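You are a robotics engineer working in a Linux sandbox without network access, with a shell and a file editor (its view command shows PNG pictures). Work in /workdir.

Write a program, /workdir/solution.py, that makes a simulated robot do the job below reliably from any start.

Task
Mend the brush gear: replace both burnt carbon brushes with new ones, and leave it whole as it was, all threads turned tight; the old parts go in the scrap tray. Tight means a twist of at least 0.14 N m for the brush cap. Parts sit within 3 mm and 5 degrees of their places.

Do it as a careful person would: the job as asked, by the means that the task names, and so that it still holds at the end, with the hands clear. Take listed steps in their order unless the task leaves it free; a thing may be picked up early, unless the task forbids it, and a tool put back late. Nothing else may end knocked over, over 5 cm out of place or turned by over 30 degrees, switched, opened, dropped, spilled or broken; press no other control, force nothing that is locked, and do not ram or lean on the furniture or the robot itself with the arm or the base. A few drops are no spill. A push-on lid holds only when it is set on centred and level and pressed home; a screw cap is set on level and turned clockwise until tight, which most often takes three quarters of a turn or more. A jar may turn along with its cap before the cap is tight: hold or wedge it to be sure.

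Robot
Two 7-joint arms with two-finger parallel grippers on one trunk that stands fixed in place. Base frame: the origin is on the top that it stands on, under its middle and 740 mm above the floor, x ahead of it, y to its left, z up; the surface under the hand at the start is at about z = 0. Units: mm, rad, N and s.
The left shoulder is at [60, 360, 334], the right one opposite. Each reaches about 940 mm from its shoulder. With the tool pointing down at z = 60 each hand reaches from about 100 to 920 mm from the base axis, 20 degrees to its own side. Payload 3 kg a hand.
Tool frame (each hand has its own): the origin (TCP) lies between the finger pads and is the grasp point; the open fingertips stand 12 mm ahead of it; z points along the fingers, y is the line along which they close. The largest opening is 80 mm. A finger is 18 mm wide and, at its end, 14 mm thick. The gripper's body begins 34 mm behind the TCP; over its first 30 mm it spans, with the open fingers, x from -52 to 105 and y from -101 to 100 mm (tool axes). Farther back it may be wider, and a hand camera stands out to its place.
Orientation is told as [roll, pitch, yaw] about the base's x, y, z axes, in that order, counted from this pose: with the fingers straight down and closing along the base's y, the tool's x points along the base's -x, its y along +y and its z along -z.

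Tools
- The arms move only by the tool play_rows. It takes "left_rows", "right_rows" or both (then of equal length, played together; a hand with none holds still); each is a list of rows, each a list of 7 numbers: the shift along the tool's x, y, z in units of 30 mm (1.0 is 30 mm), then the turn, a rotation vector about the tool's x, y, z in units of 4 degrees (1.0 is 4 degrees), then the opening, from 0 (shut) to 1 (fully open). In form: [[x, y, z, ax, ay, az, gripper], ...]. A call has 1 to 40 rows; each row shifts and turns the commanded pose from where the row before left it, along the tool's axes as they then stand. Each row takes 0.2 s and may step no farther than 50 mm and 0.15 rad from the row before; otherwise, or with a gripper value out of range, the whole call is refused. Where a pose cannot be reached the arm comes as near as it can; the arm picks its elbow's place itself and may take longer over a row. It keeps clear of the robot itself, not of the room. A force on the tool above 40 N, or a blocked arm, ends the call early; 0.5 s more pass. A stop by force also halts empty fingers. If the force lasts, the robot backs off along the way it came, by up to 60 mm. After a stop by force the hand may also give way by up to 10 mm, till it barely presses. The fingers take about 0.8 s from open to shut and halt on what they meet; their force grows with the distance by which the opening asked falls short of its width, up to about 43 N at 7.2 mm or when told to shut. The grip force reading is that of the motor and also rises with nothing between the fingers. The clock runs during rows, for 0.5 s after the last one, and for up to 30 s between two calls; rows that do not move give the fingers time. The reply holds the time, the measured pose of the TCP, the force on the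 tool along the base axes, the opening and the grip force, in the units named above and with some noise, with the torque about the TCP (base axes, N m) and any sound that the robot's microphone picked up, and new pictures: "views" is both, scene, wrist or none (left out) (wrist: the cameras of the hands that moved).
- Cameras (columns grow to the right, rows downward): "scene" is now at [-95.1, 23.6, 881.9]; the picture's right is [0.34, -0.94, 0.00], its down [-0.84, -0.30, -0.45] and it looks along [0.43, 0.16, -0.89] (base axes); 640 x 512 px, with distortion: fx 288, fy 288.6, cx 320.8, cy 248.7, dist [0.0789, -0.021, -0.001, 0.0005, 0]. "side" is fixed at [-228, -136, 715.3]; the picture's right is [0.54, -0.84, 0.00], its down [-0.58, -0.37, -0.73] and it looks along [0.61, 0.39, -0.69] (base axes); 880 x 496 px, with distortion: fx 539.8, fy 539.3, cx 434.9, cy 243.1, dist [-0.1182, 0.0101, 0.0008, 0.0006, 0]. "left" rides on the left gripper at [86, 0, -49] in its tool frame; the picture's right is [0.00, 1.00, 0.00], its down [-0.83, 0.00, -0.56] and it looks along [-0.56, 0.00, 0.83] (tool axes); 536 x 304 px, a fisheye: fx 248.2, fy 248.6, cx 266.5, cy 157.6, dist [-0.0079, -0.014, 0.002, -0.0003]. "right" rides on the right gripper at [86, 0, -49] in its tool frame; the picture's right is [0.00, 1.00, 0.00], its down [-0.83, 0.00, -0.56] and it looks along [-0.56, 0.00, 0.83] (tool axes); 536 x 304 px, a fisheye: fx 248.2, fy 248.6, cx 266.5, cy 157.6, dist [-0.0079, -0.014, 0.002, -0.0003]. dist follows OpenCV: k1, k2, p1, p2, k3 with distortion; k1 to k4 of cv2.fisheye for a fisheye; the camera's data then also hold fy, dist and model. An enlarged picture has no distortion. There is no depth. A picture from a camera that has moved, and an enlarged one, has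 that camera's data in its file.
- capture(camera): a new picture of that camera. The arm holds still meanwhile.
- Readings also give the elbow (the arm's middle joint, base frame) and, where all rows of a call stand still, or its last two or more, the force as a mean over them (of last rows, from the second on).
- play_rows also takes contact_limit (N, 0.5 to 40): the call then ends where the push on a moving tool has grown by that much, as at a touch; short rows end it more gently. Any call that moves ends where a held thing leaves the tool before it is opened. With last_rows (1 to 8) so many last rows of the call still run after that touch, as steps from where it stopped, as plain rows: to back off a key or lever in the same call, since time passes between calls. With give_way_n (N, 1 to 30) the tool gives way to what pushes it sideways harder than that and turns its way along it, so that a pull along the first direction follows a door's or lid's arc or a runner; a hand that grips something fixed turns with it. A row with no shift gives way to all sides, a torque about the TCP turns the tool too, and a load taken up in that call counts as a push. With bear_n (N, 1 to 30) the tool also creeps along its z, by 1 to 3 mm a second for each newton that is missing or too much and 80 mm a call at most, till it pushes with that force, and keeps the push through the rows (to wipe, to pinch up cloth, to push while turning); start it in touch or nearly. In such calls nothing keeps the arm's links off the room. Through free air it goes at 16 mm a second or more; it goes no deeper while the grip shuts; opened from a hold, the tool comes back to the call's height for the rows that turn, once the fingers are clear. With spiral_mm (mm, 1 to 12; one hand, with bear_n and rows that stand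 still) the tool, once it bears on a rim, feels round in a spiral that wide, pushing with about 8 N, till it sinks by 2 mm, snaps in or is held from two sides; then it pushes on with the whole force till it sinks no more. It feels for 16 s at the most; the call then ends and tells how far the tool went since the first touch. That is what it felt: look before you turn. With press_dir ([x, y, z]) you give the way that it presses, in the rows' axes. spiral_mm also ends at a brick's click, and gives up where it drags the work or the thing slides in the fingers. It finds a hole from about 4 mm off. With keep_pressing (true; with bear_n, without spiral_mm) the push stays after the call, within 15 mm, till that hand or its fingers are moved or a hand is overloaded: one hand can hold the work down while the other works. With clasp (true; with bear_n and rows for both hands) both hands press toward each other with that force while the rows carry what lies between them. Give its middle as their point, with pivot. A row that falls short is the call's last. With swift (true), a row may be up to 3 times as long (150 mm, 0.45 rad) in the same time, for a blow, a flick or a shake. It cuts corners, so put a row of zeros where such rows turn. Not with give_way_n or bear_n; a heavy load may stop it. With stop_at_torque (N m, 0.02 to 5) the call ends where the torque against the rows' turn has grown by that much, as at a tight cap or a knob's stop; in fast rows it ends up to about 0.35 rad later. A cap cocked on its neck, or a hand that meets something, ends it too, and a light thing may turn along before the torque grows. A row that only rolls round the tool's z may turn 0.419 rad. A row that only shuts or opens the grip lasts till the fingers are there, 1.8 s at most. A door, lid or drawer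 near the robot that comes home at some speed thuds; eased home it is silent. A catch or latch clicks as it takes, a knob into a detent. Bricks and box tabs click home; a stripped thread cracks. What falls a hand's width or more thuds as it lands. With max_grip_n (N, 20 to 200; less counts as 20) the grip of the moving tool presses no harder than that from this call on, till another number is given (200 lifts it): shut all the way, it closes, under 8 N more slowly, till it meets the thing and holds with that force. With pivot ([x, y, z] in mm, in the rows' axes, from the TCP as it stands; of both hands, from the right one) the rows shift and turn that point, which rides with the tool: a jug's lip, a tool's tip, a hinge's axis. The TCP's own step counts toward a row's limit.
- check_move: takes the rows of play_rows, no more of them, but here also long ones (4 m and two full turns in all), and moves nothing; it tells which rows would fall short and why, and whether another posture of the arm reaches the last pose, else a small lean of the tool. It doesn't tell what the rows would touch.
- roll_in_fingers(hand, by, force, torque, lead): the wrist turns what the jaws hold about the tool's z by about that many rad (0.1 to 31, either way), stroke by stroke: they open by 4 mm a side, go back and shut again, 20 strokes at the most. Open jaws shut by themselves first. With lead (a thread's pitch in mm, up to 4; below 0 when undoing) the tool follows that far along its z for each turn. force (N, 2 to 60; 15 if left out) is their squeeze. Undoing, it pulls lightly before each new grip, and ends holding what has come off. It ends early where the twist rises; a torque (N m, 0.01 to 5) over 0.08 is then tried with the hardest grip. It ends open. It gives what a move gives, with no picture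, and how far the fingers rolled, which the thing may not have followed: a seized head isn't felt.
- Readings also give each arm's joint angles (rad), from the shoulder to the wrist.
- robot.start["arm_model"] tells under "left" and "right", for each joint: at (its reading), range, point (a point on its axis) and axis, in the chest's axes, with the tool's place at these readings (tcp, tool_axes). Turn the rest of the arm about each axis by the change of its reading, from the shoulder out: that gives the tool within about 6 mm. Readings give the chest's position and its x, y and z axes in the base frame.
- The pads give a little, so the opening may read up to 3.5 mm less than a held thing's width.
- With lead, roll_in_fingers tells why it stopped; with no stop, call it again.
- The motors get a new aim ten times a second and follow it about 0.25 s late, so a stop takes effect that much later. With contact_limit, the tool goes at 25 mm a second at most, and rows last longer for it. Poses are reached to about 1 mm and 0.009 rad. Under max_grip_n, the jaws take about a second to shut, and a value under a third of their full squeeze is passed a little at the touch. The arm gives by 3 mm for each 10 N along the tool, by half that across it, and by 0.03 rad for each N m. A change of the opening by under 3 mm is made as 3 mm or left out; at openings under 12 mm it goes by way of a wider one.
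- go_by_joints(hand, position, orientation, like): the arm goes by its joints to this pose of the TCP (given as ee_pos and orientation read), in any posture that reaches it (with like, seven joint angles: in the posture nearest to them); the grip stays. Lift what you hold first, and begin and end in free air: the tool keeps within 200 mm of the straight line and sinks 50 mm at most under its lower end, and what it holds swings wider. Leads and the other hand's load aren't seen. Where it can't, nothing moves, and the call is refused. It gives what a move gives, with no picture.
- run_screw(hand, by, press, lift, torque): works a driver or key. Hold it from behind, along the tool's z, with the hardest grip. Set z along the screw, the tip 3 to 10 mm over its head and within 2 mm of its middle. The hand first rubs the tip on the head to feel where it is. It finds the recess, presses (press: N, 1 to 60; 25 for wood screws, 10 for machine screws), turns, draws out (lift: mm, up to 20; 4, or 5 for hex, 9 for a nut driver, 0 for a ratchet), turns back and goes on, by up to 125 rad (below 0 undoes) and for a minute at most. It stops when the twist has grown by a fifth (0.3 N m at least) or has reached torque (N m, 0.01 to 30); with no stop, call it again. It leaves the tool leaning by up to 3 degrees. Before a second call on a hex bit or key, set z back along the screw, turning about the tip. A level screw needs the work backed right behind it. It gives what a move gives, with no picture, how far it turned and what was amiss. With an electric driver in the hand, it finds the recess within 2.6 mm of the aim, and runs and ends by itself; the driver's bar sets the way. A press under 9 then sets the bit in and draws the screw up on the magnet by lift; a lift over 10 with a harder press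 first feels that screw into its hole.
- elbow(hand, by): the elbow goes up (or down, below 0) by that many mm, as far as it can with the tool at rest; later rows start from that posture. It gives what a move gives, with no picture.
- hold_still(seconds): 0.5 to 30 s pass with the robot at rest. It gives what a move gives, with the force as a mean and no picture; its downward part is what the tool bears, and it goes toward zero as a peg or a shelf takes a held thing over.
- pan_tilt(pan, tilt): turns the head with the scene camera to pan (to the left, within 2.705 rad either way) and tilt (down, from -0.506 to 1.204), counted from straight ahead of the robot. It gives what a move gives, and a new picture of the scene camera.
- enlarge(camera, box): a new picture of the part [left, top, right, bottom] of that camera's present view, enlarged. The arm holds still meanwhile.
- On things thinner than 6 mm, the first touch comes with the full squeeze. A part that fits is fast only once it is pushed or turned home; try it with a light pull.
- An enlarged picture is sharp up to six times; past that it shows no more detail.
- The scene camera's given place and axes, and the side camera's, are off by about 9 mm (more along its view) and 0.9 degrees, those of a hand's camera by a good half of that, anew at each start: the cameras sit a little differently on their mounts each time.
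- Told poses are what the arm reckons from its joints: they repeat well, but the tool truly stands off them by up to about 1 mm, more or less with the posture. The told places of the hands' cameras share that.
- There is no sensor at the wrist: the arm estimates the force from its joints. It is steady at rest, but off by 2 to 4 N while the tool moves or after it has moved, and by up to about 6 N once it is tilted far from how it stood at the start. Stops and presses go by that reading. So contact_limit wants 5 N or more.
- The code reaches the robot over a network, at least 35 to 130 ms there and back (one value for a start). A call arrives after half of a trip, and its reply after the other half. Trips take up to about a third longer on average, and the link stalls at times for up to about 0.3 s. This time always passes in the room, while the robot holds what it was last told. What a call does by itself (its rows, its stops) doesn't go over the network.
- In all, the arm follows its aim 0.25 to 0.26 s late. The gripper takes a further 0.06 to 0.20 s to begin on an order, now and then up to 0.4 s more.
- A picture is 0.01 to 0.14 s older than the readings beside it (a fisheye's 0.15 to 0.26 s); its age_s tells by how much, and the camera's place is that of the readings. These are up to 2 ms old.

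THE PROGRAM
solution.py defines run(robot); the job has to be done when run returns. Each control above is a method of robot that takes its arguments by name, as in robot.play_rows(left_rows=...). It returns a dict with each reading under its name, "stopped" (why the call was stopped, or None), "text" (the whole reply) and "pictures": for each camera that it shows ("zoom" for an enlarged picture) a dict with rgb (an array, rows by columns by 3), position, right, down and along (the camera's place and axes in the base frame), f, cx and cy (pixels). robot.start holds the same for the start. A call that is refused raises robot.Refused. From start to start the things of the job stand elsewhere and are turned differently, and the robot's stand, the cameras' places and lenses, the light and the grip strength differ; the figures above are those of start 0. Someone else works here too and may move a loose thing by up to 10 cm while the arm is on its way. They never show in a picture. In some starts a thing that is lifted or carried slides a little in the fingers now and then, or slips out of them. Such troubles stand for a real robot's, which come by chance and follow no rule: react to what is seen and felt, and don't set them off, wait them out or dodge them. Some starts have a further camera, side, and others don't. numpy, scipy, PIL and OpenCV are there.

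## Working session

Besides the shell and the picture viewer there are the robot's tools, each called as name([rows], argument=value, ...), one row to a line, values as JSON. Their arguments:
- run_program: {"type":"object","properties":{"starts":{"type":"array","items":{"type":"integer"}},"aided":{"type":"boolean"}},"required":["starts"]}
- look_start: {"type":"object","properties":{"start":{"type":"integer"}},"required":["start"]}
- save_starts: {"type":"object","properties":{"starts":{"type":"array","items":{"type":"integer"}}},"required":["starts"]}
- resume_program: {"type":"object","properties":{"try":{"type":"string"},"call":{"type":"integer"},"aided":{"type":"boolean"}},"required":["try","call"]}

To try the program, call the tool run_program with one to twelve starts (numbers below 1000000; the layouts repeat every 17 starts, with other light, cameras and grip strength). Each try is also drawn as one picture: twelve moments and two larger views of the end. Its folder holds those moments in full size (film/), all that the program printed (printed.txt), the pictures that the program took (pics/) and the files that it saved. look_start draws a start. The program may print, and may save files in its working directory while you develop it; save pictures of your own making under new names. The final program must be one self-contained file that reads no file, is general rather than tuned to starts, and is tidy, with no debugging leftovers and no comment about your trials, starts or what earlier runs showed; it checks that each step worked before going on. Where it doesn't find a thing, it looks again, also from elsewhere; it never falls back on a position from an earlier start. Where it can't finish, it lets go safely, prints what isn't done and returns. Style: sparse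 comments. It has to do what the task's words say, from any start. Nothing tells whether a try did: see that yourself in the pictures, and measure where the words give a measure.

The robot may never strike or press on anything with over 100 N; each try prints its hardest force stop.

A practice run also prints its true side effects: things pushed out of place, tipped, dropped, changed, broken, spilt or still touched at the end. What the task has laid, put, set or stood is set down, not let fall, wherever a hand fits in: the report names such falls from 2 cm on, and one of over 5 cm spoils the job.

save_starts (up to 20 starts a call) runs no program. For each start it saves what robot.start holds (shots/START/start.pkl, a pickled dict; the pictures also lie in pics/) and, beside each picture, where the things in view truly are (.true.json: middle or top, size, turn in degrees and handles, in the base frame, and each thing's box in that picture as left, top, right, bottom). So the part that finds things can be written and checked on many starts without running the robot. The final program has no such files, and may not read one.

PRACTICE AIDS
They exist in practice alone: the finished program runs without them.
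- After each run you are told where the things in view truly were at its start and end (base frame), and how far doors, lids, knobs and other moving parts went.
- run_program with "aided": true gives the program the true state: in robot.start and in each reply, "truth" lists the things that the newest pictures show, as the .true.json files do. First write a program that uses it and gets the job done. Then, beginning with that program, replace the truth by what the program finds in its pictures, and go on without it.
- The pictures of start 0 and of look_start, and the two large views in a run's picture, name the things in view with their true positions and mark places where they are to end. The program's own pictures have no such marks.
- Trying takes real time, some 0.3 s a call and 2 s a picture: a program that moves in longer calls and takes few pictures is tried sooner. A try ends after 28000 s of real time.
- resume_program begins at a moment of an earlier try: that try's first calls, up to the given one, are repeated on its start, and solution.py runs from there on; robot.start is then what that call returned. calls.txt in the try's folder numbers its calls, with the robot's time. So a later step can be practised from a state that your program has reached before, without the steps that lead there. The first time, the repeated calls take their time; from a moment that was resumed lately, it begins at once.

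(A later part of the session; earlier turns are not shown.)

```bash
cd /workdir; cat dev/hand.py
```

```text
CLEAR, HOVER, HUB = 14.0, 48.0, (40, 20, 200)
APPROACH = [(40, -200, 340, 90), (0, 0, 340, 0)]
RING = [(0, 0, 230, yaw) for yaw in (-80, 5, 95, 185)]
BEYOND = [(230, 90, 290, 170), (130, 150, 290, 60)]
FURTHER = [(-20, 190, 290, -60), (-120, 60, 290, 100), (330, 150, 290, 20), (200, 260, 290, 0), (-150, -80, 340, 0)]


def squared(R, way):
    """The nearest orientation that has one of its axes along `way`."""
    axis = max([*R.T, *-R.T], key=lambda a: a @ way)
    return Rotation.align_vectors([way], [axis])[0].as_matrix() @ R


def aligned(pose, was):
    """Of two poses that look alike, half a turn apart, the one nearer to how the thing was."""
    return pose if pose.R[:, 0] @ was.R[:, 0] >= 0 else pose * flat(0, 0, 0, HALF)


def spanned(thing, goal):
    """How wide a thing is between the jaws at a goal."""
    pts = tool(goal).local(thing.pose(thing.kind.skin))
    return 2 * abs(pts[(abs(pts[:, 0]) < 11) & (pts[:, 2] < 12.5), 1]).max(initial=0)


def grip_point(thing, along, pitch):
    """Where a thing is gripped: on its axis, but with the fingertips clear of what it rests on."""
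    at, floor = thing.pose([0, 0, along]), thing.pose(thing.kind.corners)[:, 2].min()
    return np.r_[at[:2], max(at[2], floor + 1 + 12 * math.cos(pitch) + 9 * abs(math.sin(pitch)))]


def leeway(gap, goal):
    return min(gap(backed(goal, back)) for back in (0, 15, 30))


def apart(one, other):
    return np.linalg.norm((one - other) * [1, 1, 1, 40, 40])


class Handler:
    """Finds, takes, carries and sets down loose things with one hand."""

    def __init__(self, robot):
        self.robot, self.arm = robot, Arm(robot, "right")
        self.room = self.held = self.grip = self.askew = None
        self.barred = []

    @property
    def load(self):
        return None if self.held is None else self.grip(self.held.kind.skin)

    def route(self, goal, *then):
        """Goals that lead over everything to a goal, from which the arm can go on to `then`; or None."""
        arm, here = self.arm, self.arm.here
        gap = self.room.gauge(max(arm.width, arm.opening), self.load, margin=6)
        hub = np.r_[self.room.gear(HUB), (here[3] + goal[3]) / 2, 0]
        leave, enter = (shifted(end, way * min(1, 100 / (np.linalg.norm(way) + 1)))
                        for end in (here, goal) for way in [(hub - end)[:3] * [1, 1, 0]])
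        misses = 0
        for via in ([], [leave, enter], [np.r_[here[:3], goal[3:]]], [np.r_[goal[:3], here[3:]]],
                    [leave], [enter], [leave, hub, enter]):
            stops, path = [here, *via, goal], []
            for leg in np.array(list(zip(stops, stops[1:]))):
                leg[:, 2] = leg[:, 2].max()
                line = np.linspace(*leg, 2 + int(np.abs((leg[1] - leg[0]) * [1, 1, 1, 110, 110]).max() / 9))
                path += [shifted(end, max(0, CLEAR - min(map(gap, line))) * UP) for end in leg[:1]]
                path += [np.r_[leg[1, :2], path[-1][2], leg[1, 3:]]]
            if max(stop[2] for stop in path) < 400:
                short = arm.shortfalls(*path, goal, *then)
                if not any(short):
                    return path + [goal]
                misses += short[-1]
                if misses > 1:
                    break
        return None

    def way(self, goal, *then):
        """A route from here or, failing that, from over the gear with the wrist already turned and the elbow reset."""
        path = self.route(goal, *then)
        if path is None:
            self.lift_clear()
            if self.visit(np.r_[self.room.gear(HUB), goal[3], 0]):
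                self.arm.shun_pole()
                path = self.route(goal, *then)
        return path

    def follow(self, path, within=4.0):
        """Goes along a path; where the arm is blocked, it rises and returns False."""
        try:
            self.arm.reach(*path, within=within)
        except Blocked:
            self.arm.go(shifted(self.arm.here, 70 * UP), step=20)
            return False
        return True

    def lift_clear(self):
        arm = self.arm
        if self.held:
            rise = 12 - self.room.gauge(arm.width, self.load)(arm.here)
            if rise > 2:
                arm.go(shifted(arm.here, rise * UP), step=6)

    def travel(self, goal):
        self.lift_clear()
        for _ in range(2):
            path = self.way(goal)
            if path and self.follow(path):
                return
        raise Blocked("there is no way to where the hand is needed")

    def visit(self, goal):
        """Goes to a place to look from, or higher up if something stands there; False if the arm cannot."""
        if self.room:
            path = self.route(shifted(goal, max(0, CLEAR - self.room.gauge(80, self.load, margin=12)(goal)) * UP))
        else:
            path = None if any(self.arm.shortfalls(goal)) else [goal]
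        return path is not None and self.follow(path, 60)

    def shots(self, frame, stations):
        """Wide views from those of some stations (x, y, z, yaw in a frame) that the arm can reach."""
        return [self.look() for *at, yaw in stations if self.visit(self.arm.goal(frame(at), frame.yaw + rad(yaw)))]

    def look(self, at=None, size=0.0):
        view = self.arm.look(at, size)
        if self.held:
            view.cover(self.arm.at(self.load))
        return view

    def glance(self, kind, pose, span, but=None, least=FAIR):
        """Looks from where the hand is for a thing near a pose; returns where it is, or None."""
        box = pose(kind.corners)
        views = self.room.prepare([self.look(box.mean(0), 1.3 * kind.size + span + 15)], but)
        found, score = match(views, kind, pose.p * [1, 1, 0], box[:, 2].min(), span)
        trace_glance(self, kind, pose, found, score)
        in_tray = kind is BURNT and self.room.floor(pose.p) == TRAY_FLOOR
        if score > (SURE if kind is TRAY else LIKELY if in_tray else least):
            return aligned(found, pose)
        return pose if but and score > FAINT and np.linalg.norm(found.p - pose.p) < 8 else None

    def look_closely(self, kind, pose, least):
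        """Goes to see whether a thing really rests about there."""
        arm, box = self.arm, pose(kind.corners)
        for turn in (0, 80, -80):
            yaw = arm.heading(pose.p) + rad(turn)
            for back in (40, 110):
                at = np.r_[box.mean(0)[:2], box[:, 2].max()] + rot_z(yaw) @ [-back, 0, 70 + kind.size + back / 2]
                if self.visit(arm.goal(at, yaw, -rad(back - 40) / 4)):
                    found = self.glance(kind, pose, 12, least=least)
                    if found:
                        return found
                    break
        return None

    def pick_out(self, views, kind, middle, radius, count, under=120, least=FAIR):
        """Poses of up to `count` things, where the heights are `under` so much; doubtful ones are looked at closely."""
        poses = []
        for pose, score in search(self.room.prepare(views), kind, self.room, middle, radius, count, under):
            if len(poses) < count:
                pose = pose if score > SURE else self.look_closely(kind, pose, least)
                if pose is not None and all(np.linalg.norm(pose.p - other.p) > 11 for other in poses):
                    poses.append(pose)
        return poses

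    def on_seat(self, views, thing, least):
        """The pose at which some views show a thing on or just above its seat, or None."""
        shifts = np.outer(np.arange(0, 13, 2), UP)
        score = rate(self.room.prepare(views, thing), thing.kind, thing.seat, shifts)
        trace_note("on seat", score.max(), score.argmax())
        return thing.seat.moved(shifts[score.argmax()]) if score.max() > least else None

    def find(self, thing):
        """Looks for a thing that has got away, first round where it was and then everywhere."""
        arm, gear = self.arm, self.room.gear
        # A burnt brush shows faintly in its holder: unless the fingers have just missed it there, they will feel for it.
        least = FAINT if thing.kind is BURNT and not (thing.pose and thing.seated) else FAIR
        was, thing.pose = thing.pose or arm.at * self.grip, None
        if self.held is thing:
            self.held = None
        if self.held is None:
            arm.open(80)
        trace_pose("lost", self, thing.kind, was)
        around = [(-50, 0, 250, 0), (-30, -40, 250, 100), (-30, 40, 250, -80)]
        # The last round takes no new pictures but is less particular.
        rounds = [(flat(*was.p[:2], 0, arm.heading(was.p)), around, was.p, 200, LOW + 10, FAIR),
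                  (gear, RING[::3] + BEYOND + APPROACH[::-1], gear([60, 60, 0]), 420, LOW + 10, FAIR),
                  (gear, FURTHER, gear([60, 60, 0]), 480, LOW + 10, FAIR), (gear, [], was.p, 260, 120, 0.25)]
        views = []
        for frame, stations, middle, radius, *limits in rounds:
            for view in self.shots(frame, stations):
                views.append(view)
                self.room.carve(view)
            seated = thing.seat and views and self.on_seat(views, thing, least)
            for pose in [seated] if seated else self.pick_out(views, thing.kind, middle, radius, 1, *limits):
                thing.pose = aligned(pose, was)
                trace_pose("found", self, thing.kind, thing.pose)
                return self.review(views, thing, was.p)
        raise Trouble(f"a {thing.kind.name} cannot be found")

    def review(self, views, but, middle):
        """Finds anew those other loose things round a place that some views no longer show where they were."""
        for thing in self.room.things:
            kind, was = thing.kind, thing.pose
            if was and thing is not but and kind is not BURNT and not thing.seated and math.dist(was.p, middle) < 200:
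                _, score = match(self.room.prepare(views, thing), kind, was.p * [1, 1, 0], was(kind.corners)[:, 2].min(), 6)
                trace_note("review", kind.name, was.p, score)
                if score < SURE:
                    thing.pose = None
                    thing.pose = aligned([*self.pick_out(views, kind, was.p, 130, 1, LOW + 10), was][0], was)
                    trace_pose("reviewed", self, kind, thing.pose)

    def level_grips(self, thing, dearest=math.inf):
        """Grips from above, as (cost, goal); those that take a thing askew or by its ends only serve to move it."""
        arm, kind, pose = self.arm, thing.kind, thing.pose
        if kind is CAP and not lying(pose):
            ways = [(0, arm.mid_yaw(pose.p) + rad(turn), 0) for turn in range(-120, 121, 30)]
        else:
            most = 0 if kind in (GUARD, CAP) else 45 if upright(pose) else 30
            # A cap is hollow: by its ends it is taken high up, at the rim.
            ways = [(cost + 4 * bool(skew) + abs(skew) / 30, math.atan2(side[1], side[0]) + rad(turn + skew), lift)
                    for side, cost, lift in zip(pose.R.T, (0.5, 0, 4) if kind is GUARD else (0, 0.5, 4), (0, 0, 13 * (kind is CAP)))
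                    if abs(side[2]) < 0.72 for turn in (90, -90) for skew in range(-most, most + 1, 15)]
        return [(total, arm.goal(grip_point(thing, along, pitch) + lift * UP, yaw, pitch))
                for cost, yaw, lift in ways for along in (kind.holds if lying(pose) else [kind.hold])
                for pitch in np.radians([0, 12, -12, 18, 25, -25, 35, -35])
                if (total := cost + lying(pose) * abs(along) / 12 + 7 * abs(pitch)) < dearest]

    def any_grips(self, thing):
        """The level grips and, to move the guard out of a tight corner, grips across its body near either end."""
        grips, pose = self.level_grips(thing), thing.pose
        if thing.kind is GUARD:
            z = pose(GUARD.shape[0].corners)[:, 2].max() - 8
            grips += [(5 + abs(skew) / 15 + 7 * rad(outward),
                       self.arm.goal(np.r_[pose([end, 0, 0])[:2], z], pose.yaw + rad(turn + skew), rad(outward) * way * np.sign(end)))
                      for end in (-42, 42) for turn, way in ((0, 1), (180, -1))
                      for skew in range(-30, 31, 15) for outward in (0, 12, 25, 35)]
        return grips

    def square_grips(self, thing):
        return self.level_grips(thing, 1)

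    def slanted_grips(self, thing):
        """The grips that let the wrist turn a thing a quarter toward upright; it must not lean toward the shoulder."""
        pose, slant = thing.pose, rad(35 if thing.kind is CAP else 48)
        yaws = [math.atan2(pose.R[1, 2], pose.R[0, 2])] if lying(pose) else np.radians(np.arange(0, 360, 30))
        return [(0, self.arm.goal(grip_point(thing, thing.kind.hold, slant), yaw, slant))
                for yaw in yaws if math.cos(yaw - self.arm.heading(pose.p)) > -0.5]

    def plan_grip(self, thing, grips, tight=False):
        """The handiest of some grips that has room and is in reach, with the way there and the opening."""
        arm, ranked = self.arm, []
        gauge = functools.cache(lambda opening: self.room.gauge(opening, but=thing, margin=-8 * tight))
        for cost, goal in grips(thing):
            failures = sum(apart(goal, other) < 8 for other in self.barred)
            for play in (24, 12, 8)[:2 + tight] if arm.roll_margin(goal) > -0.1 and failures < 2 else ():
                opening = 2 * round(spanned(thing, goal) / 2) + play
                gap = leeway(gauge(opening), goal) if opening <= 80 else 0
                if gap > 0.5:
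                    cost += (play < 20) + max(0, 8 - gap) / 16 + arm.strain(goal) / 40 + 8 * failures
                    ranked.append((cost + 0.1 * abs(goal[3] - arm.here[3]), goal, opening))
                    break
        trace_note("grips", len(ranked))
        for _, goal, opening in sorted(ranked, key=lambda r: r[0])[:40]:
            path = self.way(backed(goal, HOVER), goal)
            if path:
                return path, goal, opening
            self.barred.append(goal)
        return None

    def take(self, thing, grips, tight=False):
        """Grips a thing after a last look at it; False if none of the grips will do."""
        arm = self.arm
        for _ in range(4):
            plan = self.plan_grip(thing, grips, tight)
            if plan is None:
                return False
            path, planned, arm.opening = plan
            if not self.follow(path):
                self.barred.append(planned)
                continue
            was, pose = thing.pose, self.glance(thing.kind, thing.pose, 12, thing)
            if pose is None:
                break
            thing.pose = pose
            if abs(pose.R[2, 2] - was.R[2, 2]) > 0.5:
                raise Turned(f"a {thing.kind.name} has tipped over")
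            near = [goal for _, goal in grips(thing) if apart(goal, planned) < 6]
            if near:
                self.seize(thing, min(near, key=lambda goal: apart(goal, planned)))
                return True
        raise Lost(f"a {thing.kind.name} is not in its place")

    def seize(self, thing, goal):
        arm, kind, width = self.arm, thing.kind, spanned(thing, goal)
        try:
            arm.go(backed(goal, 30))
            arm.go(goal, step=5, contact_limit=12)
            if np.linalg.norm(arm.at.p - goal[:3]) > 3:
                self.barred.append(goal)
                raise Lost(f"the fingers cannot get round a {kind.name}")
            arm.shut(min(width, *kind.widths), width)
        except Lost:
            self.let_go(width)
            raise
        grip = arm.at.inv() * thing.pose
        # The jaws centre and square what they shut on, unless it jams on its corners.
        self.askew = kind is not CAP and not -3.5 < arm.width - kind.widths[abs(grip.R[1, :2]).argmax()] < 1
        R = grip.R if self.askew and kind is not GUARD else squared(grip.R, vec(0, 1, 0))
        self.held, self.grip, thing.pose = thing, Pose(R @ grip.R.T @ grip.p * [1, 0, 1], R), None

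    def let_go(self, width, back=40):
        self.arm.open(width + 18)
        self.held = None
        self.arm.go(backed(self.arm.here, back), step=20)

    def goal_for(self, pose):
        return self.arm.goal_of(pose * self.grip.inv())

    def hover(self, pose, height):
        """Brings the held thing over a pose and looks at it; returns the view, or None if it has slid in the fingers."""
        arm, kind = self.arm, self.held.kind
        self.travel(shifted(self.goal_for(pose), height * UP))
        view = arm.look(arm.at(self.load).mean(0), 1.3 * kind.size + 22)
        paint(view, self.room.tint)
        own = copy.copy(view)
        own.told, own.levels = arm.at.inv() * view.told, {}
        grip, slid = in_hand(own, kind, self.grip)
        trace_grip(self, grip, slid)
        # What keeps sliding is fitted as it is held.
        if slid and self.held.slides < 2:
            self.held.slides += 1
            return None
        self.grip = grip
        view.cover(arm.at(self.load))
        return view

    def set_down(self, pose):
        """Lowers the held thing till it bears at a pose and lets go; False if something is in the way."""
        arm, thing, goal = self.arm, self.held, self.goal_for(pose)
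        self.travel(shifted(goal, 28 * UP))
        if not arm.go(shifted(goal, 12 * UP), step=4, contact_limit=8):
            arm.go(shifted(goal, -12 * UP), step=1.5, contact_limit=6)
        if arm.at.p[2] > goal[2] + 18:
            self.room.bound[np.linalg.norm((self.room.cells - pose.p)[..., :2], axis=-1) < thing.kind.size] = LOW
            return False
        thing.pose = pose
        if thing.kind is CAP:
            self.shed_cap()
        else:
            self.let_go(arm.width)
        return True

    def shed_cap(self):
        """Lets go of a cap and feels whether it has stayed; one that clings to a pad is rubbed off on the table."""
        arm, down, clear, self.held = self.arm, self.arm.here, 20 - self.load[:, 2].min(), None
        for k in range(14):
            arm.open(56)
            arm.go(backed(down, clear), step=14)
            arm.open(0)
            if arm.width < 5:
                return
            trace_note("CLINGS")
            arm.go(backed(down, -7), step=4)
            twist = [[0, 0, 0, 0, 0, -1.5 * (-1) ** k, 0], [0, 0, 0, 0, 0, 0, 0.7]]
            arm.play(twist + [[way / 5, 0, 0, 0, 0, 0, 0.7] for way in (1, 1, -1, -1, -1, 1) if k > 2])
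        raise Trouble("a cap clings to a finger")

    def table_places(self):
        """Open places on the table, as (cost, place): best are roomy ones near the gear, with no new brush on the way."""
        size, start = min(self.held.kind.size, 25), self.arm.at.p * [1, 1, 0]
        pts, room = self.room.open_places()
        cost = np.linalg.norm(pts - self.room.gear([0, 80, 0]), axis=1) - 3 * np.minimum(room, size + 30)
        good = (room > size + 12) & (pts[:, 0] > 80) & (cost < 350)
        ways = np.linspace(start, pts, 30)
        for brush in self.room.things:
            if brush.kind is NEW and brush.pose and not brush.seated:
                cost += 160 * (np.linalg.norm((ways - brush.pose.p)[..., :2], axis=-1).min(0) < self.held.kind.size + 10)
        return list(zip(cost[good], pts[good]))

    def spots(self, places, rest, next_grips):
        """Resting poses for the held thing with room to let go and for one of the next grips, the handiest first."""
        arm, kind, here = self.arm, self.held.kind, self.arm.here
        gap, room_for = self.room.gauge(arm.width + 24, margin=3), self.room.gauge(0, self.load, margin=9)
        next_gap = self.room.gauge(max(kind.widths) + 24, margin=6)

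        def will_do(grip):
            return (max(arm.strain(grip), arm.strain(backed(grip, HOVER))) < 15 and leeway(next_gap, grip) > 0.5
                    and all(apart(grip, other) > 20 for other in self.barred))

        yaws = here[3] + np.radians(np.arange(0, 360, 20)) - self.goal_for(kind.resting(0, 0, 0, 0, rest))[3]
        options = [(cost + 10 * arm.strain(goal) + 8 * abs(goal[3] - here[3]), pose, goal) for cost, at in places
                   for pose in (kind.resting(*at, yaw, rest) for yaw in yaws) for goal in [self.goal_for(pose)]]
        for _, pose, goal in sorted(options, key=lambda option: option[0]):
            if arm.roll_margin(goal) > 0.1 and gap(goal) > -1.5 and room_for(goal) > -3:
                if next_grips is None or arm.strain(goal) < 45 and any(will_do(grip) for _, grip in next_grips(Thing(kind, pose))):
                    yield pose, goal

    def park(self, next_grips, rest=ON_END, places=None):
        """Sets the held thing down at the best of some places; returns whether the next grips have room there."""
        tried = []
        for wish, way_up in [(next_grips, rest)] * 3 + [(None, rest)] * 2 + [(None, (self.arm.at * self.grip).R)] * 2:
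            fresh = ((pose, goal) for pose, goal in self.spots(places or self.table_places(), way_up, wish)
                     if all(apart(goal, other) > 20 for other in tried))
            for pose, goal in itertools.islice(fresh, 8):
                tried.append(goal)
                if self.way(shifted(goal, 28 * UP), goal, backed(goal, HOVER)):
                    if self.set_down(pose):
                        return wish is not None
                    break
        raise Trouble(f"there is no room to set a {self.held.kind.name} down")

    def as_held(self):
        """The way of resting that is nearest to how the held thing hangs."""
        return squared((self.arm.at * self.grip).R, UP)

    def make_room(self, thing, middle, reach):
        """For a thing's sake, moves one other part out of some reach of a place; False if there is none to move."""
        def distance(at, part):
            return math.dist(at[:2], middle[:2]) - part.kind.size

        def move(part):
            if not (upright(part.pose) and self.take(part, self.level_grips)):
                return False
            places = [(cost + 8 * max(0, reach + 15 - distance(at, part)), at) for cost, at in self.table_places()]
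            self.park(self.square_grips, ON_END, places)
            part.moves += 1
            return True

        near = [part for part in self.room.things if part is not thing and part.kind in (GUARD, CAP, NEW)
                and part.pose and not part.seated and distance(part.pose.p, part) < reach]
        near.sort(key=lambda part: (part.moves, distance(part.pose.p, part)))
        return any(self.insist(part, functools.partial(move, part)) for part in near)

    def pick_up(self, thing):
        """Takes a thing from above, if need be after making room round it, or at last with hardly any to spare."""
        for _ in range(3):
            if self.take(thing, self.any_grips):
                return True
            if not self.make_room(thing, thing.pose.p, 100):
                break
        return self.take(thing, self.any_grips, tight=True)

    def pick_up_squarely(self, thing):
        for _ in range(2):
            if not self.pick_up(thing):
                return False
            if not self.askew:
                return True
            self.park(self.square_grips, self.as_held())
        return self.pick_up(thing)

    def turn_up(self, thing):
        """Turns a thing a quarter toward upright or, where the hand has no room for that, lays it where it has."""
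        if self.take(thing, self.slanted_grips):
            # A cap is too low for the hand to lean the whole way; it settles by itself.
            short = rad(22) * (thing.kind is CAP)
            held, way = (self.arm.at * self.grip).R, self.arm.at.R[:, 1]
            rest = rotvec(short * way) @ squared(rotvec(-HALF / 2 * way) @ held, UP)
            self.park(self.square_grips if rest[2, 2] > 0.7 else self.slanted_grips, rest)
        elif self.pick_up(thing):
            # On top of an open holder, a brush lies clear of all that would be in the way of a slanted hand.
            perches = [(-300, holder([0, 0, NECK_TOP])) for holder in self.room.holders if thing.kind is NEW]
            if not self.park(self.slanted_grips, self.as_held(), perches + self.table_places()):
                self.make_room(thing, self.room.gear([90, 190, 0]), 220)
        else:
            return False
        return True

    def fetch(self, thing, lean=0.0):
        """Takes a thing upright in a hand that leans by `lean` at most, setting it down in between if need be."""
        for _ in range(10):
            if not (self.pick_up(thing) if upright(thing.pose) else self.turn_up(thing)):
                raise Trouble(f"the hand cannot get at a {thing.kind.name}")
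            if self.held:
                if not self.askew and abs(self.arm.here[4]) < lean + 0.05:
                    return
                self.park(self.square_grips)
        raise Trouble(f"a {thing.kind.name} cannot be taken squarely")

    def insist(self, thing, action):
        """Does something with a thing; whenever the thing gets away, finds it and begins again."""
        for _ in range(8):
            try:
                return action()
            except Turned:
                trace_note("TURNED")
                continue
            except Lost as why:
                trace_note("LOST", why)
                self.find(thing)
        raise Trouble(f"a {thing.kind.name} keeps getting away")

    def give_up(self):
        """Sets down what is held, if need be right where it is, and takes the hand away."""
        arm = self.arm
        with contextlib.suppress(Trouble, self.robot.Refused):
            if arm.holding:
                self.park(None, self.as_held())
        with contextlib.suppress(Trouble, self.robot.Refused):
            if arm.holding:
                arm.go(np.r_[arm.at.p[:2], 12, arm.here[3:]], step=4, contact_limit=6)
        with contextlib.suppress(Trouble, self.robot.Refused):
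            arm.open(max(arm.opening, arm.width + 18))
            arm.go(shifted(arm.here, max(0, 260 - arm.at.p[2]) * UP), step=20)
```

resume_program(try="068_start163", call=287)

```text
start 163: the program ran to its end; ended at 419 s after 9 calls; force stops 0; side effects: none; picture: runs/069_start163/film.png
truly, at the start (base frame, mm): new carbon brush middle [215.0, 248.0, 23.0], turned 82.0 degrees; new carbon brush middle [275.0, 221.0, 23.0], turned -135.0 degrees; brush guard middle [290.0, 64.0, 104.0], turned -135.0 degrees; scrap top [459.0, 222.0, 4.0], turned -135.0 degrees; leaflet middle [531.0, 22.0, 133.0], turned -136.0 degrees; yellow coil middle [523.0, 460.0, 12.0], turned -116.0 degrees; blue coil middle [590.0, 392.0, 12.0], turned -139.0 degrees; blue coil middle [590.0, 534.0, 12.0], turned -150.0 degrees; red coil middle [654.0, 463.0, 12.0], turned -155.0 degrees; hand nut middle [633.0, 315.0, 8.0], turned -135.0 degrees; scrap tray middle [459.0, 222.0, 15.0], turned -135.0 degrees
truly, at the end (base frame, mm): new carbon brush middle [215.0, 248.0, 23.0], turned 82.0 degrees; new carbon brush middle [414.0, -14.0, 10.0], turned -131.0 degrees; brush cap middle [318.0, 320.0, 14.0], turned -136.0 degrees; brush cap middle [295.0, -140.0, 14.0], turned -177.0 degrees; brush guard middle [179.0, 130.0, 30.0], turned -95.0 degrees; burnt carbon brush middle [442.0, 203.0, 27.0], turned -135.0 degrees; burnt carbon brush middle [480.0, 240.0, 27.0], turned -135.0 degrees; scrap top [459.0, 222.0, 4.0], turned -135.0 degrees; scrap tray middle [459.0, 222.0, 15.0], turned -135.0 degrees; leaflet middle [560.0, -13.0, 133.0], turned -124.0 degrees; hand nut middle [633.0, 315.0, 8.0], turned -135.0 degrees; blue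 coil middle [590.0, 392.0, 12.0], turned -139.0 degrees; yellow coil middle [523.0, 460.0, 12.0], turned -116.0 degrees
lost new brush [312.4  90.  155.6] yaw0.0 z[  0.   0. 100.] 418.0
failed 'float' object has no attribute 'astype'
```

```bash
cd /workdir; cat runs/069_start163/printed.txt | tail -30; ls runs/069_start163; cat dev/room.py
```

```text
lost new brush [312.4  90.  155.6] yaw0.0 z[  0.   0. 100.] 418.0
failed 'float' object has no attribute 'astype'
calls.txt
film
film.png
keep.pkl
log.txt
pics
printed.txt
solution.py


CELL, TALL, LOW, LEAFLET_SLOPE = 3.0, 400.0, 34.0, 1.85
LEVELS = (300, 260, 220, 190, 160, 130, 110, 90, 75, 60, 50, 40, 32, 25, 18, 12, 6, 0)
PALM = np.array([(x, y, z) for x, z in ((-32, -90), (-28, -60), (-21, -34), (-7, -34), (7, -34), (21, -34), (28, -60), (32, -90))
                 for y in np.linspace(-101, 101, 18)]
                + [(x, y, z) for x, z in ((-53, -80), (-53, -62), (-53, -44), (-41, -44), (-31, -44), (45, -80), (58, -74),
                                          (72, -62), (84, -50), (96, -48), (105, -57), (112, -68), (108, -84))
                   for y in (-19, -6, 6, 19)]
                + [(r * math.cos(a), r * math.sin(a), z) for r, z in ((60, -115), (60, -150), (60, -185), (60, -230), (60, -280))
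                   for a in np.radians(np.arange(0, 360, 15))], float)
WRIST_JOINT = np.array([rot_z(a) @ [88, 0, 0] for a in np.radians(np.arange(0, 360, 20))])
TIP = np.array([(x, y, 12) for x in range(-9, 10, 3) for y in (0, 4, 7, 10, 14)], float)
SHANK = np.array([(x, y, z) for x in range(-10, 11, 4)
                  for y, z in ((4, 2), (14, 2), (4, -7), (16, -7), (9, -16), (20, -16), (24, -25), (28, -33))], float)


def upright(pose):
    return pose.R[2, 2] > 0.7


def lying(pose):
    return abs(pose.R[2, 2]) < 0.7


class Thing:
    """A loose thing: where it rests (None while it is held or lost), and its seat in the gear if it has one."""

    def __init__(self, kind, pose, seat=None):
        self.kind, self.pose, self.seat = kind, pose, seat
        self.moves = self.slides = 0

    @property
    def seated(self):
        return self.seat is not None and upright(self.pose) and (abs(self.pose.p - self.seat.p) < (6, 6, 15)).all()


class Room:
    """The gear, the loose things of the job, and a bound on the height of everything else."""

    def __init__(self, gear, tint, shoulder):
        self.gear, self.tint, self.shoulder, self.things = gear, tint, shoulder, []
        self.holders = [gear * flat(u, 0, 0, 0) for u in HOLDERS]
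        self.cells = grid(-200, 950, -500, 800, CELL, 0)
        # What is not seen counts as tall behind the gear, where the leaflets stand, but not round the arm's own foot.
        behind = (gear.local(self.cells)[..., 1] < PLATE[2]) & (np.linalg.norm(self.cells[..., :2] - shoulder, axis=-1) > 280)
        self.bound = np.where(behind, TALL, LOW).astype(np.float32)
        self.bound[self.on_plate(self.cells, 4)] = 0

    def add(self, kind, pose, seat=None):
        self.things.append(Thing(kind, pose, seat))
        return self.things[-1]

    def on_plate(self, pts, grow=0.0):
        return over(FRAME[0], self.gear, pts, grow)

    def floor(self, pts):
        """The height at which a thing would rest."""
        floor = np.maximum(PLATE_TOP * self.on_plate(pts), DECK_TOP * over(FRAME[1], self.gear, pts))
        for tray in self.things:
            if tray.kind is TRAY and tray.pose is not None:
                floor = np.maximum(floor, TRAY_FLOOR * over(TRAY.shape[0], tray.pose, pts))
        return floor

    def solids(self, but=None):
        loose = [(t.kind.shape, t.pose) for t in self.things if t.pose is not None and t is not but]
        return [(FRAME, self.gear)] + [(HOLDER, pose) for pose in self.holders] + loose

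    def prepare(self, views, but=None):
        """Marks in each view its colours and what the known things hide."""
        for view in views:
            paint(view, self.tint)
            view.depth, view.levels = depth_of(view, self.solids(but)), {}
        return views

    def carve(self, view):
        """Lowers the bound wherever the view sees through to the bare table or to a known thing."""
        free = depth_of(view, self.solids(), 2.5)
        free[free > 9e3] = 0
        small = [(t.kind.shape, t.pose) for t in self.things if t.pose is not None and t.kind.size < 35 and t.pose.p[2] < 40]
        free[bare_table(view, self.tint) | (depth_of(view, small, 5) < 9e3)] = 1e4
        free = cv2.erode(free * view.clear, np.ones((2, 2)))
        cells = np.nonzero(self.bound > 0)
        pts, low = self.cells[cells], self.bound[cells]
        for z in LEVELS:
            left = np.flatnonzero(low > z)
            at = pts[left] + z * UP
            far = view.pose.local(at)[:, 2]
            low[left[(far > 20) & (far < 900) & (far < sample(free, view.project(at), cv2.INTER_NEAREST))]] = z
        self.bound[cells] = low

    def trim_leaflet(self):
        """Finds the foot of the leaflet that leans back behind the gear, and bounds the heights by its slope."""
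        at = self.gear.local(self.cells)[..., :2]
        near = (abs(at - (130, -175)) < (200, 110)).all(-1)
        lines = []
        for a in np.radians(np.arange(-24, 25)):
            back = (at - (130, 0)) @ vec(math.sin(a), -math.cos(a))
            row = (back[near] / CELL).astype(int).clip(0)
            bare = np.bincount(row, self.bound[near] == 0) / np.maximum(np.bincount(row), 100)
            edge = np.correlate(bare, np.r_[np.full(4, 1 / 4), np.full(8, -1 / 8)])
            lines.append((edge.max(), back - (edge.argmax() + 4) * CELL))
        edge, back = max(lines, key=lambda line: line[0])
        if edge > 0.6:
            card = np.where(at[..., 0] < 340, np.maximum(LOW, LEAFLET_SLOPE * (back + 6)), TALL)
            self.bound = np.minimum(self.bound, card).astype(np.float32)

    def index(self, pts):
        at = np.round((pts[..., :2] - self.cells[0, 0, :2]) / CELL).astype(np.int32)
        return np.clip(at, 0, np.array(self.bound.shape) - 1)

    def heights(self, but=None):
        top = self.bound.copy()
        for shape, pose in self.solids(but):
            for part in shape:
                box, layer = pose(part.corners), np.zeros_like(top)
                cv2.fillConvexPoly(layer, cv2.convexHull(self.index(box)[:, ::-1].astype(np.int32)), float(box[:, 2].max()))
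                top = np.maximum(top, layer)
        return top

    def gauge(self, opening, load=None, but=None, margin=0):
        """A function that tells how far the hand and its load are above everything at a goal."""
        top = self.heights(but)
        tips, shanks = (np.vstack([(pts + [0, opening / 2, 0]) * [1, side, 1] for side in (-1, 1)]) for pts in (TIP, SHANK))
        sets = [(tips, margin), (shanks, margin + 3), (PALM, margin + 8)] + ([] if load is None else [(load, margin + 3)])
        sets = [(pts, cv2.dilate(top, disc(grow))) for pts, grow in sets]
        under_arm = cv2.dilate(top, disc(45))

        def gap(goal):
            pose = tool(goal)
            back = np.r_[self.shoulder - goal[:2], 0] / math.dist(self.shoulder, goal[:2])
            # The wrist's joint faces the elbow, give or take the elbow's drift.
            facing = WRIST_JOINT @ pose.R.T @ (back + 0.75 * UP)
            joint = pose(WRIST + WRIST_JOINT[facing > (0.95 if margin < 0 else 0.6) * facing.max()]) - 60 * UP
            parts = [(pose(pts), under) for pts, under in sets] + [(np.r_[joint, joint + 80 * back + 50 * UP], under_arm)]
            return min((at[:, 2] - under[tuple(self.index(at).T)]).min() for at, under in parts)

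        return gap

    def open_places(self):
        """Places on the bare table, and the room round each."""
        room = cv2.distanceTransform((self.heights() < 1).astype(np.uint8), cv2.DIST_L2, 5)[::6, ::6] * CELL
        return self.cells[::6, ::6][room > 0], room[room > 0]


def over(part, pose, pts, grow=0.0):
    at = pose.local(pts)[..., :2]
    return ((at > part.corners.min(0)[:2] - grow) & (at < part.corners.max(0)[:2] + grow)).all(-1)


def disc(radius):
    return cv2.getStructuringElement(cv2.MORPH_ELLIPSE, (2 * round(max(0, radius) / CELL) + 1,) * 2)
```

```bash
cd /workdir; cat dev/sight.py; cat dev/dbg.py
```

```text
FAINT, LIKELY, FAIR, SURE = 0.15, 0.22, 0.36, 0.5


def table_tint(views):
    """The colour of the table top, which fills most of some views."""
    rgb = np.vstack([view.soft[view.clear > 0] for view in views])
    light = rgb.mean(1, keepdims=True)
    return np.median(light) * np.median(rgb / light, 0)


def hues(rgb, tint):
    """Brightness, redness and yellowness as against the table top."""
    c = rgb / tint.astype(np.float32)
    return c.mean(-1), np.log(c[..., 0] / c[..., 1]), np.log(c[..., 1] / c[..., 2])


def paint(view, tint):
    light, red, yellow = hues(view.soft, tint)
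    view.colour = {
        "dark": ramp(light, 0.8, 0.62) * ramp(abs(red), 0.2, 0.12) * ramp(yellow, 0.2, 0.08),
        "brass": np.maximum(ramp(yellow, 0.15, 0.35), ramp(view.soft[..., 0], 235, 250)),
        "red": ramp(red, 0.19, 0.31) * ramp(yellow, 0.15, 0.05),
        "rust": (ramp(light - 0.14 * ramp(red, 0.1, 0.17), 0.68, 0.54)
                 * ramp(red, 0.045, 0.105) * ramp(red, 0.345, 0.275) * ramp(yellow, 0.15, 0.08)),
        "soot": ramp(light, 0.85, 0.7) * ramp(abs(red - 0.045), 0.12, 0.08) * ramp(abs(yellow - 0.05), 0.16, 0.1),
    }


def bare_table(view, tint):
    light, red, yellow = hues(cv2.GaussianBlur(view.soft, (0, 0), 1.5), tint)
    slope = np.linalg.norm(view.slope, axis=-1)
    even = (slope < max(0.035, 4.5 * view.grain)) & (light > 0.45) & (abs(red) < 0.1) & (abs(yellow - 0.08) < 0.15)
    even = cv2.morphologyEx((even * view.clear).astype(np.uint8), cv2.MORPH_OPEN, np.ones((3, 3)))
    _, label = cv2.connectedComponents(even, connectivity=4)
    area = np.bincount(label.ravel())
    keep = (area > 400) & (np.bincount(label.ravel(), yellow.ravel()) > -0.03 * area)
    keep[0] = False
    return cv2.morphologyEx(keep[label].astype(np.uint8), cv2.MORPH_CLOSE, np.ones((3, 3))) > 0


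def depth_of(view, solids, grow=0.0):
    """For each pixel, the depth of the nearest of some (shape, pose) pairs."""
    depth = np.full((view.h, view.w), 1e4, np.float32)
    for shape, pose in solids:
        eye = pose.inv() * view.pose
        for part in shape:
            px = view.project(pose(part.corners))
            (x0, y0), (x1, y1) = np.clip([px.min(0) - 30, px.max(0) + 30], 0, [view.w, view.h]).astype(int)
            rays = np.dstack([(grid(x0, x1, y0, y1, 1, 0)[..., :2] - view.c) / view.f, np.ones((x1 - x0, y1 - y0))])
            keep = slice(None) if len(part.normals) < 12 else np.r_[:len(part.normals) - 2:4, -2, -1]
            rate = (rays @ (part.normals[keep] @ eye.R).T).astype(np.float32)
            t = (part.offsets + grow - part.normals @ eye.p)[keep].astype(np.float32) / np.where(rate == 0, 1e-9, rate)
            enter, leave = np.where(rate < 0, t, 0).max(-1), np.where(rate >= 0, t, 1e4).min(-1)
            depth[y0:y1, x0:x1] = np.minimum(depth[y0:y1, x0:x1], np.where(enter < leave, enter, 1e4).T)
    return depth


def likeness(view, kind, pose, shifts):
    """How well a view shows a thing at each shift of its pose, and how much of it would be in sight."""
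    pts, _, normal, _ = outline(view, kind.shape, pose)
    if len(pts) < 8:
        return np.zeros(len(shifts)), np.zeros(len(shifts))
    px, seen = view.shows(pose(pts) + shifts[:, None])
    edges = (ramp(edge_strength(view, px, normal), view.grain, view.grain + 0.1) * seen).sum(1) / (seen.sum(1) + 4)
    score = edges
    for part in kind.shape:
        skin = faces(view, kind.shape, part, pose) if part.colour else ()
        if len(skin):
            px, part_seen = view.shows(pose(skin) + shifts[:, None])
            share = ((sample(view.colour[part.colour], px) * part_seen).sum(1) + 0.5) / (part_seen.sum(1) + 1)
            mere_stripe = part is not kind.shape[0] and pose.R[2, 2] < 0.5
            score = score * (0.5 + 0.5 * share if mere_stripe else share)
    return score, seen.mean(1) * min(1.0, len(pts) / len(kind.shape[0].marks) * 3)


def rate(views, kind, pose, shifts=np.zeros((1, 3))):
    score, weight = np.array([likeness(view, kind, pose, shifts) for view in views]).transpose(1, 0, 2)
    return (score * weight ** 2).sum(0) / ((weight ** 2).sum(0) + 0.1)


def seeds(views, kind, rest, pts, off_plate):
    """For each cell of a grid, how much the views agree that a thing rests there."""
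    def votes(colour, heights):
        total, count = 0, 0.3 * len(heights)
        for z in heights:
            for view in views:
                px, seen = view.shows(pts + z * UP)
                total, count = total + sample(view.colour[colour], px) * seen, count + seen
        return total / count

    pose = kind.resting(0, 0, 0, 0, kind.rests[rest])
    score, half, colours = 1.0, np.zeros(2), set()
    for part in kind.shape:
        box = pose(part.corners)
        if part.colour and np.hypot(*box.mean(0)[:2]) < 5:
            low, high = box[:, 2].min(), box[:, 2].max()
            score = score * votes(part.colour, [high] if high - low < 5 else low + (high - low) * vec(0.3, 0.8))
            half, colours = np.maximum(half, np.ptp(box, axis=0)[:2] / 2), colours | {part.colour}
    if colours == {"dark"}:
        score = score * off_plate
    return stamp(score, 2 * kind.step, half, np.arange(0, math.pi, rad(15)))[0]


def match(views, kind, at, floor, span, rests=None):
    """The best resting pose of a thing within `span` of a place, and its score."""
    def sharpness(view):
        _, seen = view.shows(at + np.outer([floor + 10, floor + 45], UP))
        return seen.any() * view.f / np.linalg.norm(view.pose.p - at)

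    views = sorted((view for view in views if sharpness(view) > 0), key=sharpness, reverse=True)[:4]
    if not views:
        return None, 0.0
    coarse = [view.coarser(1.6 / kind.step / sharpness(view)) for view in views[:3]]
    shifts = grid(-span, span + 0.1, -span, span + 0.1, kind.step, 0).reshape(-1, 3)
    tries = []
    for rest in range(len(kind.rests)) if rests is None else rests:
        reach = np.linalg.norm((kind.corners @ kind.rests[rest].T)[:, :2], axis=1).max()
        yaws = np.arange(0, max(kind.period[rest], 0.01), min(rad(15), 3.5 * kind.step / reach))
        poses = [kind.resting(at[0], at[1], floor, yaw, kind.rests[rest]) for yaw in yaws]
        scores = np.array([rate(coarse, kind, pose, shifts) for pose in poses])
        ranks = np.argsort(-scores.max(1))
        for k in (*ranks[:2], ranks[0], ranks[0]):
            shift = shifts[scores[k].argmax()]
            tries.append((scores[k].max(), poses[k].moved(shift)))
            scores[k, np.linalg.norm(shifts - shift, axis=1) < 2.1 * kind.step] = 0
    top = max(score for score, _ in tries)
    poses = [fit(views, kind.shape, pose, span=2 * kind.step)[0] for score, pose in tries if score >= 0.7 * top]
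    return max(((pose, rate(views, kind, pose)[0]) for pose in poses), key=lambda found: found[1])


def search(views, kind, room, middle, radius, count, under):
    """Where the views may show `count` things of a kind: poses with their scores, the likeliest first."""
    pts = grid(-radius, radius, -radius, radius, 2 * kind.step, 0) + vec(middle[0], middle[1], 0)
    pts[..., 2] = room.floor(pts)
    off_plate = ~room.on_plate(pts, 12) | (pts[..., 2] > PLATE_TOP)
    possible = room.bound[tuple(np.moveaxis(room.index(pts), -1, 0))] < under
    for other in room.things:
        if other.kind is kind and other.pose is not None:
            possible &= np.linalg.norm((pts - other.pose.p)[..., :2], axis=-1) > kind.size
    found = []
    for rest in range(len(kind.rests)):
        if sum(score > SURE for _, score in found) >= count:
            break
        hint = seeds(views, kind, rest, pts, off_plate) * possible
        for _ in range(3 + 2 * count):
            for pose, score in found:
                hint[np.linalg.norm((pts - pose.p)[..., :2], axis=-1) < kind.size * (score > SURE)] = 0
            cell = np.unravel_index(hint.argmax(), hint.shape)
            if hint[cell] < 0.15 or sum(score > SURE for _, score in found) >= count:
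                break
            at = pts[cell]
            pose, score = match(views, kind, at * [1, 1, 0], at[2], 0.45 * kind.size, [rest])
            trace_seed(kind, rest, at, hint[cell], pose, score)
            hint[np.linalg.norm(pts - at, axis=-1) < 0.7 * kind.size] = 0
            if score > LIKELY:
                found.append((pose, score))
    best = []
    for pose, score in sorted(found, key=lambda f: -f[1]):
        if all(np.linalg.norm((pose.p - other.p)[:2]) > 0.8 * kind.size for other, _ in best):
            best.append((pose, score))
    return best[:count + 2]


def in_hand(view, kind, grip):
    """A held thing's pose in a view given in the tool's frame, and whether it has slid from `grip`."""
    coarse = [view.coarser(130 / view.f)]
    shifts = grid(-12, 13, -12, 13, 1, 0)[..., [0, 2, 1]].reshape(-1, 3)
    stayed = rate(coarse, kind, grip, vec(*itertools.product((-1, 0, 1), repeat=3))).max()
    scores = {a: rate(coarse, kind, Pose((0, 0, 0), rotvec([0, rad(a), 0])) * grip, shifts) for a in range(-24, 25, 3)}
    slid = np.max([*scores.values()]) > 1.3 * stayed + 0.03
    trace_hand(stayed, np.max([*scores.values()]))
    return fit([view], kind.shape, grip.moved(slid * shifts[scores[0].argmax()]), SNUG, 2)[0], slid


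np.set_printoptions(suppress=True, precision=1, linewidth=200)
VERBOSE = True
LOGF = open('log.txt', 'w')
TRUTH = []


def log(*a):
    print(*a, file=LOGF, flush=True)


def extra(rep):
    t = rep['text'].split('\n')
    return [l for l in t if not l.startswith(('hardest', 'left_', 'right_', 'chest', 'head', 'time', 'stops so far', 'right joints', 'left joints'))]


def trace(arm, rows, options):
    h = arm.here
    log(f"  t{arm.reply['time']:.1f} n{len(rows)} p{arm.at.p} y{math.degrees(h[3]):.1f} p{math.degrees(h[4]):.1f} w{arm.width} f{arm.force} tz{arm.torque[2]} e{arm.elbow.round()} j{arm.joints[2]:.1f},{arm.joints[4]:.1f},{arm.joints[5]:.1f}", options or '', *[e.replace('; the commanded pose is now the measured one', '').split('; the commanded pose now')[0] for e in extra(arm.reply)])


def pstr(pose):
    return f"{pose.p} yaw{math.degrees(pose.yaw):.1f} z{(pose.R[:, 2] * 100).round()}"


NAMES = {'guard': 'brush guard', 'new brush': 'new carbon brush', 'burnt brush': 'burnt carbon brush'}


def tstr(job, kind, p):
    ts = [t for t in job.arm.truth if t['name'] == NAMES.get(kind.name, kind.name) and 'centre' in t]
    if not ts: return ''
    t = min(ts, key=lambda t: np.linalg.norm(vec(*t['centre'])[:2] - p[:2]))
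    return f"TRUE {t['centre']} yaw{t['yaw']} tilt{t['tilt']}"


def trace_seed(kind, rest, at, m, pose, score):
    log(f'    seed {kind.name} {rest}@{at[0]:.0f},{at[1]:.0f}:{m:.2f}>{score:.2f}')


def trace_glance(job, kind, pose, found, score):
    log('GLANCE', job.arm.pic_no, kind.name, pstr(pose), '->', found and pstr(found), f'{score:.2f}', tstr(job, kind, pose.p))
    keep('glance', job, kind=kind.name, pose=(pose.p, pose.R))


def trace_pose(what, job, kind, pose):
    log(what.upper(), kind.name, pstr(pose), tstr(job, kind, pose.p), job.arm.mount * [1, 1, 1, 1e3, 1e3, 1e3] if what == 'gear' else '')
    if what in ('lost', 'found'): print(what, kind.name, pstr(pose), job.arm.reply['time']); keep(what, job, kind=kind.name)


HAND = [0, 0]


def trace_hand(a, b):
    HAND[:] = a, b


def trace_note(*a):
    log('NOTE', *a)
    if a[0] in ('LOST', 'MISS', 'CLINGS'): print(*a)


def trace_short(goals, short):
    if short: log('    short', [(g[:3].round().tolist(), round(math.degrees(g[3])), round(math.degrees(g[4]))) for g in goals[-1:]], short[:130])


def trace_error():
    import traceback
    log(traceback.format_exc())


def trace_grip(job, grip, slid):
    d = Rotation.from_matrix(grip.R @ job.grip.R.T).as_rotvec(degrees=True)[1]
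    log('GRIP', job.arm.pic_no, job.held.kind.name, job.grip.p, '->', grip.p - job.grip.p, f'{d:.1f} {HAND[0]:.2f} {HAND[1]:.2f}', 'SLID' * bool(slid), pstr(job.arm.at * grip), tstr(job, job.held.kind, job.arm.at.p))
    if slid: print('slid', job.held.kind.name, job.arm.reply['time'])
    keep('grip', job, kind=job.held.kind.name)


def trace_sits(job, thing, pose, share, score):
    log('SITS', job.arm.pic_no, thing.kind.name, pose.p - thing.pose.p, f'{share:.2f} {score:.2f}', pose.p, tstr(job, thing.kind, pose.p))
    keep('sits', job, kind=thing.kind.name)


def keep(what, job, **more):
    import pickle
    P = lambda p: None if p is None else (p.p, p.R)
    r = job.room
    d = dict(what=what, call=CALLS[0], at=P(job.arm.at), width=job.arm.width, mount=job.arm.mount, grip=P(job.grip), truth=job.arm.truth, **more)
    if r is not None:
        d.update(gear=P(r.gear), tint=r.tint, things=[(t.kind.name, P(t.pose)) for t in r.things])
        if what == 'step' and 'guard' in more['name']: d['bound'] = r.bound.astype(np.int16)
    with open('keep.pkl', 'ab') as f: pickle.dump(d, f)


def trace_holder(job, k, holder, share):
    log('HOLDER', k, (holder.p - job.room.holders[k].p) @ job.arm.axes, f'{share:.2f}')


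def trace_step(job, name):
    log('STEP', name, job.arm.reply['time'], 'call', CALLS[0])
    keep('step', job, name=name)
    STRESS.update(job=job, step=name)
    if STRESS.get('tip'): _tip(job, name)
    if STRESS.get('lane') and name == 'fitting new brush 1': _lane(job)
    if name == 'end': print('end', job.arm.reply['time'])


CALLS = [0]


class Counting:
    def __init__(self, robot):
        self._r = robot

    def __getattr__(self, name):
        f = getattr(self._r, name)
        if name in ('start', 'Refused'): return f
        def call(**k):
            CALLS[0] += 1
            r = f(**k)
            if name == 'enlarge':
                Arm.truth = r.get('truth', []); Arm.pic_no = CALLS[0]
            return r
        return call


Arm.truth = []
STRESS = {}
_play = Arm.play
_rng = np.random.default_rng()


def _stress(self, rows, **options):
    job = STRESS.get('job')
    if job and self.holding and job.held and not options and len(rows) > 3 and abs(self.here[4]) < 0.1 and abs(rows[0][5]) < 3:
        key = (STRESS['step'], job.held.kind.name)
        if key not in STRESS and _rng.random() < STRESS["p"].get(key[1], 0) / 3:
            STRESS[key] = 1
            k = _rng.integers(1, len(rows))
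            rows = np.array(rows, float); rows[k - 1:, 6] = (self.width + 10) / 80
            self.holding = False
            _play(self, rows)
            self.holding = True
            log('NOTE TEST DROP', key, self.at.p); print('test drop', key[0], self.at.p.round())
            return _play(self, self.still(2))
    return _play(self, rows, **options)


def _tip(job, name):
    thing = {'screwing on cap 1': job.caps and job.caps[0], 'screwing on cap 2': job.caps and job.caps[1]}.get(name)
    if not thing: return
    real = job.slanted_grips
    try:
        if thing.kind is GUARD:
            job.slanted_grips = lambda t: [(0, job.arm.goal(grip_point(t, t.kind.hold, rad(48)), t.pose.yaw + s * HALF / 2, rad(48))) for s in (-1, 1)] if upright(t.pose) else real(t)
        elif name[-1] == '2':
            job.slanted_grips = lambda t: [(0, job.arm.goal(g[:3], g[3] + HALF * lying(t.pose), g[4])) for c, g in real(t)]
        for _ in range(5):
            if upright(thing.pose) or name[-1] == '2' and lying(thing.pose):
                job.insist(thing, lambda: job.turn_up(thing))
        log('NOTE TEST TIPPED', pstr(thing.pose)); print('test tipped', name, pstr(thing.pose))
    except Trouble as why:
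        trace_error(); print('test tip failed', why)
        if job.held: job.park(None, job.as_held())
    job.__dict__.pop('slanted_grips', None)


def _lane(job):
    b = job.new[0]
    job.insist(b, lambda: job.fetch(b, rad(25)))
    g = job.arm.goal(job.room.gear([_rng.uniform(-40, 50), _rng.uniform(-100, -85), 60]), rad(-45 + _rng.uniform(-15, 15)), rad(22))
    lift = max(0, 6 - job.room.gauge(30, job.load, margin=-1)(g))
    job.travel(shifted(g, 60 * UP)); job.arm.go(shifted(g, lift * UP), step=5, contact_limit=8)
    log('NOTE TEST LANE', g, lift); print('test lane', job.room.gear.local(g[:3]).round(), round(lift))
    job.arm.open(36); job.arm.play(job.arm.still(3))
    job.arm.go(shifted(job.arm.here, 80 * UP))
    job.find(b)
    print('lane local', job.room.gear.local(b.pose.p).round())


Arm.play = _stress
STRESS['lane'] = False
STRESS['tip'] = False
STRESS['p'] = {'guard': 2.0, 'brush cap': 0.5, 'new brush': 0.4, 'burnt brush': 0.2}
```

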